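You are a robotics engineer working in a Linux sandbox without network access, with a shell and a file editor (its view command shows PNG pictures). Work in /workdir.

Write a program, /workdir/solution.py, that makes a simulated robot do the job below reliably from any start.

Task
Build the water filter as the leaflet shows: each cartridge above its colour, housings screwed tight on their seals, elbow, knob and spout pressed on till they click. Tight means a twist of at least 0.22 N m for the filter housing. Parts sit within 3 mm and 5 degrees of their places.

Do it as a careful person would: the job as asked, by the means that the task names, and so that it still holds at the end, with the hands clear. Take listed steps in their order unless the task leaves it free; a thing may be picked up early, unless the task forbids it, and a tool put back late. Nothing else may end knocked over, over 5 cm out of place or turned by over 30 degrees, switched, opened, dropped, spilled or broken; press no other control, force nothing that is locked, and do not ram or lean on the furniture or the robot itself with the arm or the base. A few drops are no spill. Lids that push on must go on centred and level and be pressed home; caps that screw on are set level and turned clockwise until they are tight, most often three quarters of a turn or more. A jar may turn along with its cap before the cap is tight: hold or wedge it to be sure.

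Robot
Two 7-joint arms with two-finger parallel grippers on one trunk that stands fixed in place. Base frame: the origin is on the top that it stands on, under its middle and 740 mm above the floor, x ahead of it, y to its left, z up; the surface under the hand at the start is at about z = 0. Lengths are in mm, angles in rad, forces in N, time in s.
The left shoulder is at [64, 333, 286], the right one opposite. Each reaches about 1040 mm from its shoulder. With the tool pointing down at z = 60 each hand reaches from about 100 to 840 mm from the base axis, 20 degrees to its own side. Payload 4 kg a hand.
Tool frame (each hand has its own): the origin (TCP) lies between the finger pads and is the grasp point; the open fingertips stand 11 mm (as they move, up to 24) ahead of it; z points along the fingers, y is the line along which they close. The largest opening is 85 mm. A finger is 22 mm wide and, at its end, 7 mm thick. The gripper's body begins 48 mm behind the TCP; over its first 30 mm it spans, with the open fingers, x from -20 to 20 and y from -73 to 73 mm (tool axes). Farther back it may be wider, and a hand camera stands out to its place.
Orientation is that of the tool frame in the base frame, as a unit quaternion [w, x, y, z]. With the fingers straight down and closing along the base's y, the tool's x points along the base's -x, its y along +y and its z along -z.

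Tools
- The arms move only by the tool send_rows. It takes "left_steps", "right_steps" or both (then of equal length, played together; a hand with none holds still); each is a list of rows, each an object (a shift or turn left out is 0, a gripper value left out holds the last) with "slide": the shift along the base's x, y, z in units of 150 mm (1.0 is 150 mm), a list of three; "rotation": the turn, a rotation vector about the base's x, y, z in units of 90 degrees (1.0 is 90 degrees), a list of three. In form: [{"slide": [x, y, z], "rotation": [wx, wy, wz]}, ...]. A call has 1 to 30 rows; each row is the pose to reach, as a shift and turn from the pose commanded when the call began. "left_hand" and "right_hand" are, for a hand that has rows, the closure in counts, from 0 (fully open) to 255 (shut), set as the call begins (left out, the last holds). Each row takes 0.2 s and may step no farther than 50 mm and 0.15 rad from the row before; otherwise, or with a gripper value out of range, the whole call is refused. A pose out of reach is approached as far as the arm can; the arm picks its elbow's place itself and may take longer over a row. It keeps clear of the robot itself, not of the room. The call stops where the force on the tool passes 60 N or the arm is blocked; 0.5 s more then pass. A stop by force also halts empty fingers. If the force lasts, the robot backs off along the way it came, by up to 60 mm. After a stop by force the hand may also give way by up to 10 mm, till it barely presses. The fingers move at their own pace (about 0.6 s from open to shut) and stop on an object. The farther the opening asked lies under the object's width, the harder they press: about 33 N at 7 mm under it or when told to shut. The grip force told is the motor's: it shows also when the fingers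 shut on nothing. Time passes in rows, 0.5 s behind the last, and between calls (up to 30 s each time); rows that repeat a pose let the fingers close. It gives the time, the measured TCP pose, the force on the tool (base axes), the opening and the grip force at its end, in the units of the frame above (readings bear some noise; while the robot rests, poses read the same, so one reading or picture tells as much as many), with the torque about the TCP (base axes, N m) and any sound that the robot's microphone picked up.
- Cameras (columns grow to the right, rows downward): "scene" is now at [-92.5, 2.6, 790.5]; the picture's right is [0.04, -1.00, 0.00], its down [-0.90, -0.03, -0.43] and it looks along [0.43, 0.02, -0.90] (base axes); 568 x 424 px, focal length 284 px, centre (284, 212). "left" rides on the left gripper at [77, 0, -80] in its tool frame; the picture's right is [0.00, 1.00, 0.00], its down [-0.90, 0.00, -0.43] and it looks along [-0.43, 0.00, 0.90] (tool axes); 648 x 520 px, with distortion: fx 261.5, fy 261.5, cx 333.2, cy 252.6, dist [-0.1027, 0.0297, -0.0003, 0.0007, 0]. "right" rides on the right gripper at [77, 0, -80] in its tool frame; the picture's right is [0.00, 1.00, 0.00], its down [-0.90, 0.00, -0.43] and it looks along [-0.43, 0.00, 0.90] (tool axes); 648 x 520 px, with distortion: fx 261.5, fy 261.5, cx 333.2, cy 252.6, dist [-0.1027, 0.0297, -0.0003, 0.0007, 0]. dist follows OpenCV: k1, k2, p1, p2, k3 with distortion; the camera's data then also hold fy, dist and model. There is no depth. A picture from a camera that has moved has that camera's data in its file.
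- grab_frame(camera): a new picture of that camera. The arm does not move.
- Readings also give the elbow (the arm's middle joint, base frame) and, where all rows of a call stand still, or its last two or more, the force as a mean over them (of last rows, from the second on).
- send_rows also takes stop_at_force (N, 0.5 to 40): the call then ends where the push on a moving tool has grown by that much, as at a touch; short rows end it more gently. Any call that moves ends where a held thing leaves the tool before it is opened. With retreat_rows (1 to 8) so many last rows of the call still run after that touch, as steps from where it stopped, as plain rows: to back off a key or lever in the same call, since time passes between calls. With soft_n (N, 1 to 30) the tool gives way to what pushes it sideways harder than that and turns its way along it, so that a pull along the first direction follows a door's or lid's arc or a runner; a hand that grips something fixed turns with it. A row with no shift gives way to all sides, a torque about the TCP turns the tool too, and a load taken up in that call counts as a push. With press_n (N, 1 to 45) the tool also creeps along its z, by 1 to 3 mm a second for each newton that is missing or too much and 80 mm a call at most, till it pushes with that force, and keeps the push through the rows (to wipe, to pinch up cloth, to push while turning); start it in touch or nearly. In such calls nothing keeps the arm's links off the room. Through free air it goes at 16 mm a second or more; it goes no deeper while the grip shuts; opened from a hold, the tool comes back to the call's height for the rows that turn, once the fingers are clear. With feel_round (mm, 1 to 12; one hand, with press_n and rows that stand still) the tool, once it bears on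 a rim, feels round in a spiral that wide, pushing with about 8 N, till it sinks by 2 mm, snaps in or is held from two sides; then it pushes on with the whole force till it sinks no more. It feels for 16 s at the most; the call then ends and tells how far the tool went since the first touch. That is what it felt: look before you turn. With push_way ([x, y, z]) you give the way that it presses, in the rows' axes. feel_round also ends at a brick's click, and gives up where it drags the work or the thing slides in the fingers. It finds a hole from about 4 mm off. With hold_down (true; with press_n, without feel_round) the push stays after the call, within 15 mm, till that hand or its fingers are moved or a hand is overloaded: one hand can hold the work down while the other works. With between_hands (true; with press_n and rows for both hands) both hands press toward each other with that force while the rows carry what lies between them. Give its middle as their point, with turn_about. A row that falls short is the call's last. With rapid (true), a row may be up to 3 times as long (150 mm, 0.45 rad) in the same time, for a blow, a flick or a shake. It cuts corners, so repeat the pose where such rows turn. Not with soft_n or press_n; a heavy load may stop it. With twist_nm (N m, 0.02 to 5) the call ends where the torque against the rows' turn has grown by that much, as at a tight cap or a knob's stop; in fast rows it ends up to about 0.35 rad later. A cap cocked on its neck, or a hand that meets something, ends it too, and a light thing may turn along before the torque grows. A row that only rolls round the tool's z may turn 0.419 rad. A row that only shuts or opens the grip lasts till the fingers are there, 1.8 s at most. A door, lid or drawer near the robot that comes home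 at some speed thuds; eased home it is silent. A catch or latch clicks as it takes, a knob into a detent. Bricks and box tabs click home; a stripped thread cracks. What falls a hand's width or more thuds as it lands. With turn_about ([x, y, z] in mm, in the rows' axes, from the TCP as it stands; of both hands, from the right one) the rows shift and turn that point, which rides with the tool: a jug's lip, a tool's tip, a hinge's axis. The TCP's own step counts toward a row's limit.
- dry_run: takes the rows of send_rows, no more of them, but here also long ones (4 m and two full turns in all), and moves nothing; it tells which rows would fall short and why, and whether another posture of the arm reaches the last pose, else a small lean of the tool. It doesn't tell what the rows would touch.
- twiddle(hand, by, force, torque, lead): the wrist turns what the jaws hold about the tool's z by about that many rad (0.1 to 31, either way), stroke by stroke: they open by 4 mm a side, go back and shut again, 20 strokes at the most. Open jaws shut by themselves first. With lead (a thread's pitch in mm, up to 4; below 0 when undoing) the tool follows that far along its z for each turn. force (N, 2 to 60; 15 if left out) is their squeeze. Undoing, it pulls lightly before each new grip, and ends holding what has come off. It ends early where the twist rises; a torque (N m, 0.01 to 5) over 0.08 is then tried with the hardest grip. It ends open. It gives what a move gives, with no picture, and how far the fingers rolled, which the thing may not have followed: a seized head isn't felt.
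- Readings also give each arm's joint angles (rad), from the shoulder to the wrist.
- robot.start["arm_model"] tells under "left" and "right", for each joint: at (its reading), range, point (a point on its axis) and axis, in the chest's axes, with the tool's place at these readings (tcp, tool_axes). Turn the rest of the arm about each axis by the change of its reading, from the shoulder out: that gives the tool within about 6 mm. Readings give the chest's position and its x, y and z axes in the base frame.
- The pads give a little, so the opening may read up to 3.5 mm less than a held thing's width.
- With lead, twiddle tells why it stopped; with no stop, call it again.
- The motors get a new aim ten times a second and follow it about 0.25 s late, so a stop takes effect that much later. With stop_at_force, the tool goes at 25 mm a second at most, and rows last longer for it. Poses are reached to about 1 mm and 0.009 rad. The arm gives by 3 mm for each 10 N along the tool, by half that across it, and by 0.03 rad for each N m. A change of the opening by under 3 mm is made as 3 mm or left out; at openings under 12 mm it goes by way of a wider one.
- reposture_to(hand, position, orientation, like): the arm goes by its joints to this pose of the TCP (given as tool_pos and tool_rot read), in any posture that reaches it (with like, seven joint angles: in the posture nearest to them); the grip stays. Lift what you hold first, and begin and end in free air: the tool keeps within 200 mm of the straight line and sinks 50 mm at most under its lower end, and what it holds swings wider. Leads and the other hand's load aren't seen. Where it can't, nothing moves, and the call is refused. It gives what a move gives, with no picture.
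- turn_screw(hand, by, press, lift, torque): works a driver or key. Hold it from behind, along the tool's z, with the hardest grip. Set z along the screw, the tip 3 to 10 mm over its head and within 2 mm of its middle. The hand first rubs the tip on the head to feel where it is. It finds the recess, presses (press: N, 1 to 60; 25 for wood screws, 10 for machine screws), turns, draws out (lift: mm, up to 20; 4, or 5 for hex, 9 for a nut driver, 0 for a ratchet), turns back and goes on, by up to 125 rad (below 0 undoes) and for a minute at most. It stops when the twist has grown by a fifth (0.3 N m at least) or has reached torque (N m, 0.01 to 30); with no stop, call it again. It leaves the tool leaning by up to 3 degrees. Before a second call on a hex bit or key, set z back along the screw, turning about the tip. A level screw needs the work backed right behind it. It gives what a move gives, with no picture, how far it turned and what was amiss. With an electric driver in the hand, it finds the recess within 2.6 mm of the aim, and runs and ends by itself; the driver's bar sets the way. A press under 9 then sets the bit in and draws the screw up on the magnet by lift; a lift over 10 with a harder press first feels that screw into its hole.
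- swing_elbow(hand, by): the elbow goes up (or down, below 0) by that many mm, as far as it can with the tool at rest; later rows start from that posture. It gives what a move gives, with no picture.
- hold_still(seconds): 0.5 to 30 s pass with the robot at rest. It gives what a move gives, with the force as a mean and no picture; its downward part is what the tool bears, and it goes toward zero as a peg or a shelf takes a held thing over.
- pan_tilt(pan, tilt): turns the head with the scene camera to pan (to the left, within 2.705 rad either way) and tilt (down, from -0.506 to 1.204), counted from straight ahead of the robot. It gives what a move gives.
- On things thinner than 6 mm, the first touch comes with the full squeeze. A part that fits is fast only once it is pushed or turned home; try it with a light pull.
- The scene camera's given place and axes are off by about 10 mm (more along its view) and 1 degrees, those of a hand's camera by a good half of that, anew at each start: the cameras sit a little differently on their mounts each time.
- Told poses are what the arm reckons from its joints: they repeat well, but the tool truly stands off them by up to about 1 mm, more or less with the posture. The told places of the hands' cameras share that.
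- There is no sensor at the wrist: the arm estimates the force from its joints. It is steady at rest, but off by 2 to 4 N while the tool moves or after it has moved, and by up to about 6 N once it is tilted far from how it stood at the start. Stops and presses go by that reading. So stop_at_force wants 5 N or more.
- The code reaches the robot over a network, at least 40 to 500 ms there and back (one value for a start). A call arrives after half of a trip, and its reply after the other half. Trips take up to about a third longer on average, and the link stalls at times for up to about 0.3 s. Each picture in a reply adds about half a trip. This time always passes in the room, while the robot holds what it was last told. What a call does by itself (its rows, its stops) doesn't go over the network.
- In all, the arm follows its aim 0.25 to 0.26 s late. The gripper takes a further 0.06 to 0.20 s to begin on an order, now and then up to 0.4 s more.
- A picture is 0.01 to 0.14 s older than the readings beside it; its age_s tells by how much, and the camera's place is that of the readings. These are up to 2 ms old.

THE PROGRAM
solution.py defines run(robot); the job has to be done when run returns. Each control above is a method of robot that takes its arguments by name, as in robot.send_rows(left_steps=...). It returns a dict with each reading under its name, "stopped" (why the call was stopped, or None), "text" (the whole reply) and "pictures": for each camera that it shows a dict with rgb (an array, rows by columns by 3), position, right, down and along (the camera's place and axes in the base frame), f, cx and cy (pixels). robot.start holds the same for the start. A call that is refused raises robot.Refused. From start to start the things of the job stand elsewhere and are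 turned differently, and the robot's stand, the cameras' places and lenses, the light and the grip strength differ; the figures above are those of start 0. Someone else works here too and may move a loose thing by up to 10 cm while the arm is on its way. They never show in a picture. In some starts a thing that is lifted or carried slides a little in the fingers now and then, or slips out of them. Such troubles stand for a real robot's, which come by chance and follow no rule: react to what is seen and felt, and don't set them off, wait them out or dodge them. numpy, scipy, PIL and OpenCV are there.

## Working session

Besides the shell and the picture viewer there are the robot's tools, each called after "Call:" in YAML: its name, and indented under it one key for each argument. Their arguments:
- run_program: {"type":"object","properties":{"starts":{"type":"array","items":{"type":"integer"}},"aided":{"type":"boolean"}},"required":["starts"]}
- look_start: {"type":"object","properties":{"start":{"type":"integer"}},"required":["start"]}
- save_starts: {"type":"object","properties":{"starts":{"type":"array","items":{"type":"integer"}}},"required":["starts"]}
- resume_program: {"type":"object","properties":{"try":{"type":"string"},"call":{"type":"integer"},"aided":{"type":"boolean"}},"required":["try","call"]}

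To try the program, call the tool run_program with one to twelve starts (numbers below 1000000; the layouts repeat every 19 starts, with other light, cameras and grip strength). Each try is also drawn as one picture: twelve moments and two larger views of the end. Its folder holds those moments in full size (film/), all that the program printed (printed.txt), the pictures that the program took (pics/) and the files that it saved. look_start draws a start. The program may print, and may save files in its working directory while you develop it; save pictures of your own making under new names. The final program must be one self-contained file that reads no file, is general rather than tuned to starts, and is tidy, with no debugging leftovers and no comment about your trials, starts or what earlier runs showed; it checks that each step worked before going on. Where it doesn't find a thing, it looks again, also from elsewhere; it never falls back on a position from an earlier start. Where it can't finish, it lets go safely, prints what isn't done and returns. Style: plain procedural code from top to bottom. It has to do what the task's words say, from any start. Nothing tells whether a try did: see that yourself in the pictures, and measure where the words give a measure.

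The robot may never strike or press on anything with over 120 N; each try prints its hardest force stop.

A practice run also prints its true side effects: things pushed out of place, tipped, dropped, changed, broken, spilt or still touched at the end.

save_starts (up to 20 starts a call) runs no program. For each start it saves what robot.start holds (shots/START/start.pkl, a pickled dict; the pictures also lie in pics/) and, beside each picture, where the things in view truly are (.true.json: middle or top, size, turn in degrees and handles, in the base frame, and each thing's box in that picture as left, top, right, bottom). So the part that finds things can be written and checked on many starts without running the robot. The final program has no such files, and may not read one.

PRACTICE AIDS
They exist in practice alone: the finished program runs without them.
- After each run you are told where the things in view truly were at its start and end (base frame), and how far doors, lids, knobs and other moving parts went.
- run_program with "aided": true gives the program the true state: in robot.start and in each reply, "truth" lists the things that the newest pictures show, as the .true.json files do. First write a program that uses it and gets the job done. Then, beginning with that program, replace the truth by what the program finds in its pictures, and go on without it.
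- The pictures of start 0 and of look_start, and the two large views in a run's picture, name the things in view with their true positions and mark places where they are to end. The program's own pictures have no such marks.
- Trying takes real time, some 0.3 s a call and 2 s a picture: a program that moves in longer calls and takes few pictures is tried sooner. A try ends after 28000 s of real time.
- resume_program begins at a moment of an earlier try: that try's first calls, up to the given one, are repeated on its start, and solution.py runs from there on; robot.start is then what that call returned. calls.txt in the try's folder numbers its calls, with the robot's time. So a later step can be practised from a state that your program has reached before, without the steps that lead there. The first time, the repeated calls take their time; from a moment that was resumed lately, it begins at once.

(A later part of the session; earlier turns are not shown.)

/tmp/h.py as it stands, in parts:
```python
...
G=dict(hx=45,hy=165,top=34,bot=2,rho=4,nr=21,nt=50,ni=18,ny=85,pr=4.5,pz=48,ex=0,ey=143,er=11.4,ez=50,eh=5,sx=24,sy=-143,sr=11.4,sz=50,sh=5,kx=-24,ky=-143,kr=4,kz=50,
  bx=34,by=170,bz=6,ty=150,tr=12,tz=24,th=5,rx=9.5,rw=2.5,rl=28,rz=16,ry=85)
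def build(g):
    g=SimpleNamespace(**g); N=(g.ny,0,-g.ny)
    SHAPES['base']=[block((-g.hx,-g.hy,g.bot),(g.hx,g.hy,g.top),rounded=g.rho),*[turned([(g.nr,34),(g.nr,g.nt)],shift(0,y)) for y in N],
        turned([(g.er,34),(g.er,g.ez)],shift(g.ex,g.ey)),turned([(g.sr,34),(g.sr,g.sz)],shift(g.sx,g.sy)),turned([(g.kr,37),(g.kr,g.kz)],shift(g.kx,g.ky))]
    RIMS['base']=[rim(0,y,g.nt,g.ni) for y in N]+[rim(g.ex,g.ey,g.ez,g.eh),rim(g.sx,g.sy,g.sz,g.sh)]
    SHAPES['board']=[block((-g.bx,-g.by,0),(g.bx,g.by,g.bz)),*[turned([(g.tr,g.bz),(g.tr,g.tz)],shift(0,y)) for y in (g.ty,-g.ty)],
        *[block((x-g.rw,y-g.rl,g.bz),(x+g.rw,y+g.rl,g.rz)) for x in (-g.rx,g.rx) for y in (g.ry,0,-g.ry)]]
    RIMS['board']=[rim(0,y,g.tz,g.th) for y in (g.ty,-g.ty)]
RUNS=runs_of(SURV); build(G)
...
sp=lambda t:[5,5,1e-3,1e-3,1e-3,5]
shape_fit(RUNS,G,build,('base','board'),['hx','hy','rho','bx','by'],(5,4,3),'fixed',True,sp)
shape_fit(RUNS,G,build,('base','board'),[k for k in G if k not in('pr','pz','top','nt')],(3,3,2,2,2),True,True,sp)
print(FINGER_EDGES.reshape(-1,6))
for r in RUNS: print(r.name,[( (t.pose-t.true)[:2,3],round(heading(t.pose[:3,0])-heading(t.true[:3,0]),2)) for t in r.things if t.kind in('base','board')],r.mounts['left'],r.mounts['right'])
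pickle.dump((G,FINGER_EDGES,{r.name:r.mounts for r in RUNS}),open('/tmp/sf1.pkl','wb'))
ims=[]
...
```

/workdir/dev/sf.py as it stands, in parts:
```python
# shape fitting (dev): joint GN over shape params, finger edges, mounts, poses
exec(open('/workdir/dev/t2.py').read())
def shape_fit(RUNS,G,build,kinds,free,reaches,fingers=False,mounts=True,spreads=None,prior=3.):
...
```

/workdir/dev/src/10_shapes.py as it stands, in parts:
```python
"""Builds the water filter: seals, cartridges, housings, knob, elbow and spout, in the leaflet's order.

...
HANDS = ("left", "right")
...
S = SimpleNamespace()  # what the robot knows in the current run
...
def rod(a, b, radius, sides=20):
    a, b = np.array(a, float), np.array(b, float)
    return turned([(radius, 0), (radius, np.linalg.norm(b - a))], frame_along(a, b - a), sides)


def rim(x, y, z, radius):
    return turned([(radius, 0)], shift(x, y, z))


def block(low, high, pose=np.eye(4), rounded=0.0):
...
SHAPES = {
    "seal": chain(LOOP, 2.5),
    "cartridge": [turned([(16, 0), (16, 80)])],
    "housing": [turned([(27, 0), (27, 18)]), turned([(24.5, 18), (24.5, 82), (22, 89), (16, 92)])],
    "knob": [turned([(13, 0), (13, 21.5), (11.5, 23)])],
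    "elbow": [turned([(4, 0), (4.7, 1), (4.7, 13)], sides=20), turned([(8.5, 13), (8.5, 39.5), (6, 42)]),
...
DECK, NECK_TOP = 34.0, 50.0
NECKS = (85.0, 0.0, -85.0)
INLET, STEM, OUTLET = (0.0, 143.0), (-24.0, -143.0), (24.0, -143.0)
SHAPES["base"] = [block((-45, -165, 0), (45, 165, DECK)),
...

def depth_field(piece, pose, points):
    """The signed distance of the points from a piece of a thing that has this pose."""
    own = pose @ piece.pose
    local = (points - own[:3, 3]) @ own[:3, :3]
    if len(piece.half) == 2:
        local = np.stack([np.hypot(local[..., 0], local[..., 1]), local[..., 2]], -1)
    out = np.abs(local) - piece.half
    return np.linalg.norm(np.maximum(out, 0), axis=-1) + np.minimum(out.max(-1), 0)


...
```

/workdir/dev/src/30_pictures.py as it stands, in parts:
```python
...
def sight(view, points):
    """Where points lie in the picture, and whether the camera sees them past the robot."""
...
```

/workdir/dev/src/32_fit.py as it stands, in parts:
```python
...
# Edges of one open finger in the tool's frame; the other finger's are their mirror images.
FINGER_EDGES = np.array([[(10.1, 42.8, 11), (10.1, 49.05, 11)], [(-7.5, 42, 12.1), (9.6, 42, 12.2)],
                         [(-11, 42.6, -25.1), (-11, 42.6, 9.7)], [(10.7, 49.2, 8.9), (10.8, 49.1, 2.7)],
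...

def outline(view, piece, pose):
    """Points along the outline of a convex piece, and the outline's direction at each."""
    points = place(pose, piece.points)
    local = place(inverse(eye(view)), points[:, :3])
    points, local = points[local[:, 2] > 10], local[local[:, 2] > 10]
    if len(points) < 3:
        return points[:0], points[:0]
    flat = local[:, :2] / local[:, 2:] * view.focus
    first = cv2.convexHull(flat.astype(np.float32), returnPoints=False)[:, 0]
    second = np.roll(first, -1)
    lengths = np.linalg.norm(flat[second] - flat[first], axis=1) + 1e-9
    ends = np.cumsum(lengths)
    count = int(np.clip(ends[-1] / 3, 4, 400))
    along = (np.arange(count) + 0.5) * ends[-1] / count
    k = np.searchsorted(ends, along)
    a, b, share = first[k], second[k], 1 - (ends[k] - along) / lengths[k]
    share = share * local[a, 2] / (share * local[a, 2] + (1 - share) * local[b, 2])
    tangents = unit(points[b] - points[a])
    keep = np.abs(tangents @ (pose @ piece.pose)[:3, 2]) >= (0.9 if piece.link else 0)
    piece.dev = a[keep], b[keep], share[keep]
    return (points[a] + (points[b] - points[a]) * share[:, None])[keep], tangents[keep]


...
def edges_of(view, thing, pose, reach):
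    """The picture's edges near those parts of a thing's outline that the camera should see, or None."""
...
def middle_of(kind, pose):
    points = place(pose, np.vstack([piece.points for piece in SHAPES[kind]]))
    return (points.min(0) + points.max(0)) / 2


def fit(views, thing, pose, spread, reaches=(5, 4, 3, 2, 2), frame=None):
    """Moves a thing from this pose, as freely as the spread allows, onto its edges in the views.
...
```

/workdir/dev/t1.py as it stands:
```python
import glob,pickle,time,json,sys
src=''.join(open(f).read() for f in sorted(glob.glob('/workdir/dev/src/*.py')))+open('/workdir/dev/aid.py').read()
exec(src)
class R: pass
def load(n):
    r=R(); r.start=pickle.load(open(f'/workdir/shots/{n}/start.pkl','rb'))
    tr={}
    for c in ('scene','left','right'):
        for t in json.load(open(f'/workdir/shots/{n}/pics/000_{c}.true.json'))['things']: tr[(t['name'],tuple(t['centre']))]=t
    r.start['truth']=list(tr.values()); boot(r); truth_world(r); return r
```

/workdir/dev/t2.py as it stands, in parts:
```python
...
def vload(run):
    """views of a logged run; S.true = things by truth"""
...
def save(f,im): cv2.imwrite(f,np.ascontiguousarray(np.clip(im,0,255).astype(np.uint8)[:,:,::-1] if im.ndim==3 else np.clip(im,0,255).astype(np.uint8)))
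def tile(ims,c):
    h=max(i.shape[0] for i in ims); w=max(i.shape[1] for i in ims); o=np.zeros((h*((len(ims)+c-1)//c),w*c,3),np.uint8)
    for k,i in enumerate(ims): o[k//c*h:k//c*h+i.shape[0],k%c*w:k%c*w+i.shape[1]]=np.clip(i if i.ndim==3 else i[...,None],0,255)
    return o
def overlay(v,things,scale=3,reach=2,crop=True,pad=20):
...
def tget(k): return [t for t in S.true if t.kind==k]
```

View /tmp/a.png

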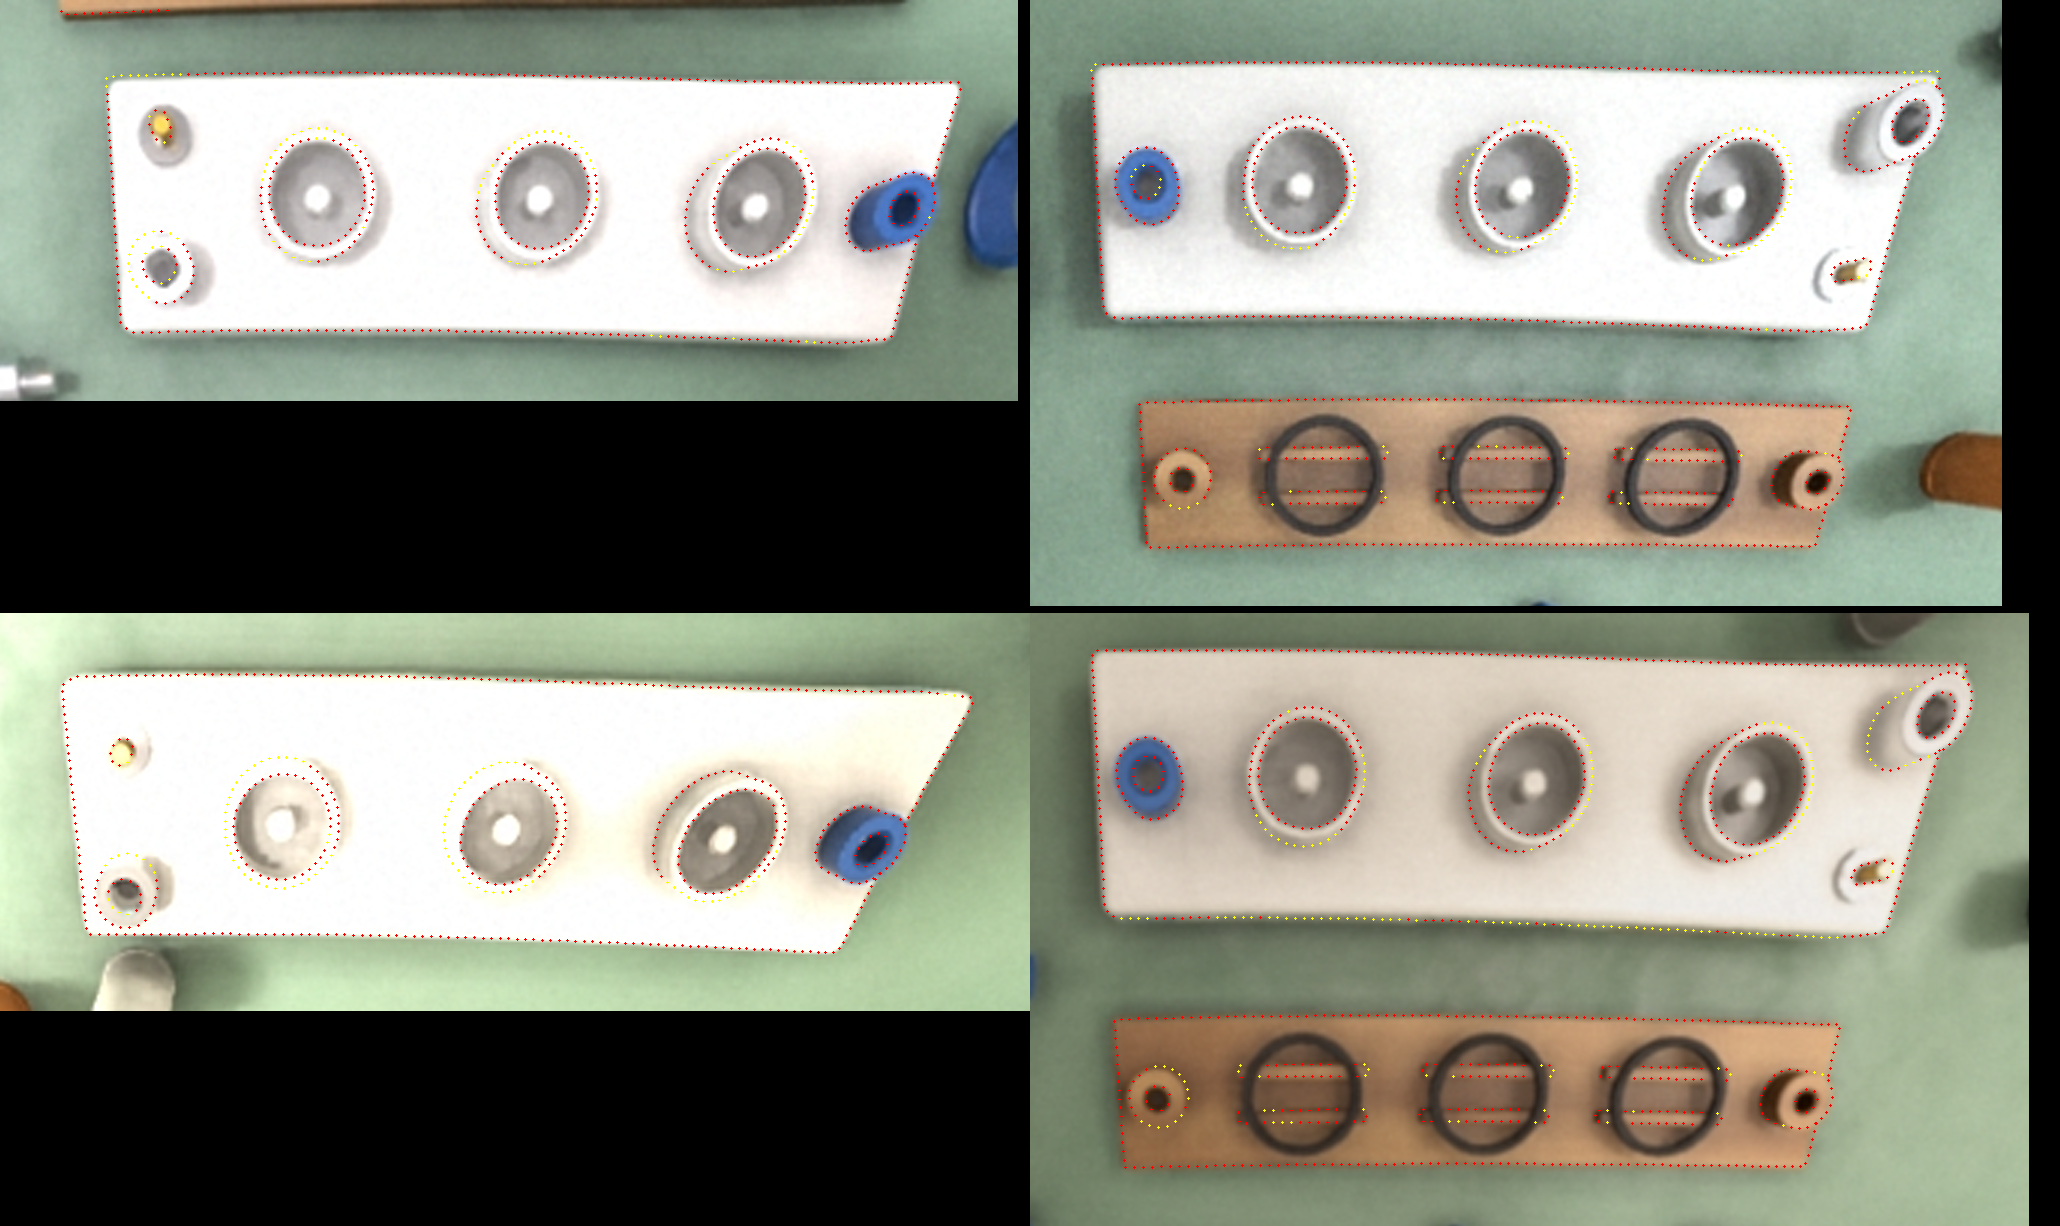

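```bash
cd /workdir; python3 - <<'E'
s=open('/tmp/h.py').read()
a=s.index("shape_fit(RUNS,G"); b=s.index("print(FINGER_EDGES")
s=s[:a]+"""G1,FINGER_EDGES,M=pickle.load(open('/tmp/sf1.pkl','rb')); G.update(G1); G.update(rz=16,tz=24,bz=8,ez=50,sz=50,kz=50,ny=85,ry=85,ty=150,ex=0,ey=143,kx=-24,ky=-143,sx=24,rho=3,hx=44.3,hy=164.4); build(G)
for r in RUNS: r.mounts=M[r.name]
shape_fit(RUNS,G,build,('base','board'),'hx hy bot rho nr ni er eh sy sr sh kr bx by bz tr th rx rw rl'.split(),(2,2,2,2,2,2,2,2),True,True,sp)
"""+s[b:].replace("open('/tmp/sf1.pkl','wb')","open('/workdir/dev/sf2.pkl','wb')")
open('/tmp/h2.py','w').write(s)
E
time python3 /tmp/h2.py | cut -c1-330 | sed -n '1p;4p;7,40p'
```

```text
2 {'fing': 0.216, 'board': 0.551, 'base': 0.467} {'hx': 44.2, 'hy': 164.3, 'bot': 3.4, 'rho': 2.4, 'nr': 21.1, 'ni': 17.9, 'er': 11.6, 'eh': 5.6, 'sy': -145.0, 'sr': 11.8, 'sh': 6.5, 'kr': 3.4, 'bx': 33.3, 'by': 169.2, 'bz': 8.6, 'tr': 12.7, 'th': 5.4, 'rx': 10.1, 'rw': 2.3, 'rl': 29.4}
2 {'fing': 0.218, 'board': 0.356, 'base': 0.362} {'hx': 44.2, 'hy': 164.3, 'bot': 3.2, 'rho': 2.2, 'nr': 21.3, 'ni': 17.9, 'er': 11.6, 'eh': 5.6, 'sy': -145.1, 'sr': 11.9, 'sh': 6.5, 'kr': 3.4, 'bx': 33.3, 'by': 169.3, 'bz': 8.8, 'tr': 12.8, 'th': 5.4, 'rx': 10.2, 'rw': 2.4, 'rl': 29.7}
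2 {'fing': 0.222, 'board': 0.356, 'base': 0.355} {'hx': 44.3, 'hy': 164.3, 'bot': 3.1, 'rho': 2.2, 'nr': 21.4, 'ni': 17.9, 'er': 11.6, 'eh': 5.6, 'sy': -145.1, 'sr': 11.9, 'sh': 6.5, 'kr': 3.4, 'bx': 33.3, 'by': 169.4, 'bz': 8.8, 'tr': 12.8, 'th': 5.4, 'rx': 10.2, 'rw': 2.4, 'rl': 29.8}
2 {'fing': 0.221, 'board': 0.357, 'base': 0.354} {'hx': 44.3, 'hy': 164.3, 'bot': 3.1, 'rho': 2.2, 'nr': 21.4, 'ni': 17.9, 'er': 11.6, 'eh': 5.6, 'sy': -145.1, 'sr': 11.9, 'sh': 6.5, 'kr': 3.4, 'bx': 33.3, 'by': 169.4, 'bz': 8.8, 'tr': 12.8, 'th': 5.4, 'rx': 10.2, 'rw': 2.4, 'rl': 29.8}
[[  9.33  42.83   8.77   9.3   49.08   8.88]
 [ -7.51  42.81  10.7    9.58  42.93  10.52]
 [-11.88  43.01 -25.1  -11.71  43.05   9.7 ]
 [ 10.17  49.22   8.89  10.33  49.68   2.72]
 [  6.17  56.54  -9.89   5.97  56.76 -22.98]
 [  8.14  60.61 -33.04   8.44  65.39 -35.1 ]
 [ 15.7   19.09 -61.76  16.16  29.2  -50.07]
 [ 10.36   9.02 -49.42   9.85  18.49 -49.16]
 [ 12.11  72.5  -44.98  13.14  74.41 -61.08]]
023_start0 [(array([-0.38,  0.41]), np.float64(0.12)), (array([-0.42,  0.63]), np.float64(-0.14))] [-0.34 -2.02 -7.55  1.54 -0.49 -0.38] [5.94 5.43 1.4  1.25 0.1  0.24]
023_start3 [(array([-0.07,  0.13]), np.float64(0.04)), (array([-0.03,  0.16]), np.float64(0.39))] [-1.77 -6.98  7.86 -0.07  0.47  0.27] [ 8.94  5.94 -3.29  0.32  0.39  0.09]
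024_start1 [(array([-0.2,  0.1]), np.float64(0.01)), (array([-0.5 ,  0.12]), np.float64(0.39))] [-2.98  7.24  4.65  0.39 -0.12 -0.86] [ 4.64  1.76 -7.74 -0.49  0.07 -0.53]
024_start2 [(array([-0.44, -0.32]), np.float64(-0.1)), (array([-1.01, -0.75]), np.float64(-0.02))] [ 6.33 -0.57  4.8   0.09 -0.63 -0.49] [-0.49  2.05 -4.9  -0.88 -0.26  0.53]
024_start4 [(array([-0.6 , -0.43]), np.float64(-0.0)), (array([-0.43, -0.4 ]), np.float64(0.44))] [-1.07 -3.29 -4.3  -1.1   0.5   0.08] [ 4.37  1.13 -3.34  0.44  0.33 -1.28]
024_start9 [(array([-0.04,  0.82]), np.float64(-0.04)), (array([0.22, 1.23]), np.float64(-0.33))] [ 0.64 -1.75  1.27 -0.69 -0.06 -0.4 ] [-0.17  5.76 -3.88  0.5  -0.19  0.15]
024_start10 [(array([-0.5 ,  0.48]), np.float64(0.03)), (array([-0.68,  0.49]), np.float64(0.01))] [ 0.79  4.98  5.96 -0.05  1.33  1.18] [ 0.24  0.31 -0.56 -0.29 -1.63 -0.35]
024_start12 [(array([-0.1 ,  0.18]), np.float64(0.09)), (array([-0.28, -0.32]), np.float64(0.15))] [-2.07 -2.11 -1.04  0.29  0.43 -0.81] [-0.75 -1.16 -1.52 -0.84  0.74 -0.65]
024_start14 [(array([ 0.04, -0.44]), np.float64(0.05)), (array([ 0.64, -1.31]), np.float64(-0.14))] [ 1.26 -1.55  2.17  0.23  0.5  -0.13] [  2.09   4.75 -12.46  -0.57  -0.1    0.04]
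024_start17 [(array([1.5 , 0.33]), np.float64(0.1)), (array([1.27, 0.78]), np.float64(-0.37))] [ 2.14  3.85  7.   -0.14 -0.24 -0.86] [ 5.03 -0.55 10.53 -0.87 -0.13  0.32]
real	2m5.892s
user	2m5.277s
sys	0m9.322s
```

```bash
cd /workdir; python3 - <<'E'
s=open('dev/src/32_fit.py').read()
a=s.index('FINGER_EDGES = '); b=s.index('def outline')
s=s[:a]+'''FINGER_EDGES = np.array([[(9.3, 42.8, 8.8), (9.3, 49.1, 8.9)], [(-7.5, 42.8, 10.7), (9.6, 42.9, 10.5)],
                         [(-11.9, 43, -25.1), (-11.7, 43.05, 9.7)], [(10.2, 49.2, 8.9), (10.3, 49.7, 2.7)],
                         [(6.2, 56.55, -9.9), (6, 56.75, -23)], [(8.15, 60.6, -33.05), (8.45, 65.4, -35.1)],
                         [(15.7, 19.1, -61.75), (16.15, 29.2, -50.1)], [(10.35, 9, -49.4), (9.85, 18.5, -49.15)],
                         [(12.1, 72.5, -45), (13.15, 74.4, -61.1)]])


'''+s[b:]
open('dev/src/32_fit.py','w').write(s)
s=open('dev/src/10_shapes.py').read()
a=s.index('INLET, STEM, OUTLET'); b=s.index('def depth_field')
s=s[:a]+'''INLET, STEM, OUTLET = (0.0, 143.0), (-24.0, -143.0), (24.0, -145.0)
SHAPES["base"] = [block((-44.3, -164.3, 3), (44.3, 164.3, DECK), rounded=2.2),
                  *[rod((0, y, DECK), (0, y, NECK_TOP), 21.4, 40) for y in NECKS],
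                  *[rod((*spot, DECK), (*spot, NECK_TOP), 11.7, 40) for spot in (INLET, OUTLET)],
                  rod((*STEM, 37), (*STEM, NECK_TOP), 3.4)]

# The seal board has two rails under each seal, and at each end a socket that a stem can stand in.
STANDS, STAND_TOP, RAIL_TOP, STEM_LENGTH = (150.0, -150.0), 24.0, 16.0, 13.0
SHAPES["board"] = [block((-33.3, -169.4, 0), (33.3, 169.4, 8.5)),
                   *[rod((0, y, 8.5), (0, y, STAND_TOP), 12.8, 40) for y in STANDS],
                   *[block((x - 2.4, y - 30, 8.5), (x + 2.4, y + 30, RAIL_TOP)) for x in (-10.2, 10.2) for y in NECKS]]

# The rims of holes, which show in pictures besides the outlines.
RIMS = {
    "base": [rim(*INLET, NECK_TOP, 5.6), rim(*OUTLET, NECK_TOP, 6.5), *[rim(0, y, NECK_TOP, 17.9) for y in NECKS]],
    "board": [rim(0, y, STAND_TOP, 5.4) for y in STANDS],
}


'''+s[b:]
open('dev/src/10_shapes.py','w').write(s)
E
cat > /tmp/h.py <<'E'
exec(open('/workdir/dev/t2.py').read())
M=pickle.load(open('dev/sf2.pkl','rb'))[2]
ims=[]
for run,ks in (('023_start0',('seal','cartridge','housing','knob','elbow','spout')),('024_start2',('cartridge','housing','elbow','spout'))):
  V=vload(run); V=[v for v in V[3:] if v.camera in HANDS]; S.mounts=M[run]; S.things=S.true
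  for k in ks:
    t=tget(k)[0]; t0=time.time(); p,sh=fit(V,t,t.pose,[5,5,1,3,3,10],(5,4,3,2,2)); print(k,sh,(p-t.pose)[:3,3],round(time.time()-t0,2)); t.pose=p
    c=middle_of(k,p); vs=sorted([v for v in V if sight(v,c[None])[1][0]],key=lambda v:-len((edges_of(v,t,p,2) or SimpleNamespace(spots=[])).spots))
    ims+=[overlay(v,[t],5,pad=5) for v in vs[:2]]
ims=[cv2.resize(i,None,fx=min(1,380/max(i.shape)),fy=min(1,380/max(i.shape))) for i in ims]
save('/tmp/a.png',tile(ims,5))
E
python3 /tmp/h.py
```

```text
seal 0.7413901 [-1.14  0.38  1.69] 1.72
cartridge 0.7189069 [-0.06  0.95  0.41] 0.61
housing 0.8689411 [-0.67  0.22  0.21] 0.65
knob 0.9205608 [-0.3   1.35  0.68] 0.55
elbow 0.8731209 [-0.04  0.75  1.25] 0.59
spout 0.60947734 [-2.69  0.55  1.16] 1.11
cartridge 0.85060394 [-1.77  0.16  1.79] 0.77
housing 0.86646944 [ 1.47 -0.25 -0.53] 0.7
elbow 0.9061162 [-0.08  0.19  2.06] 0.74
spout 0.6945288 [ 1.41 -1.32  2.59] 1.14
```

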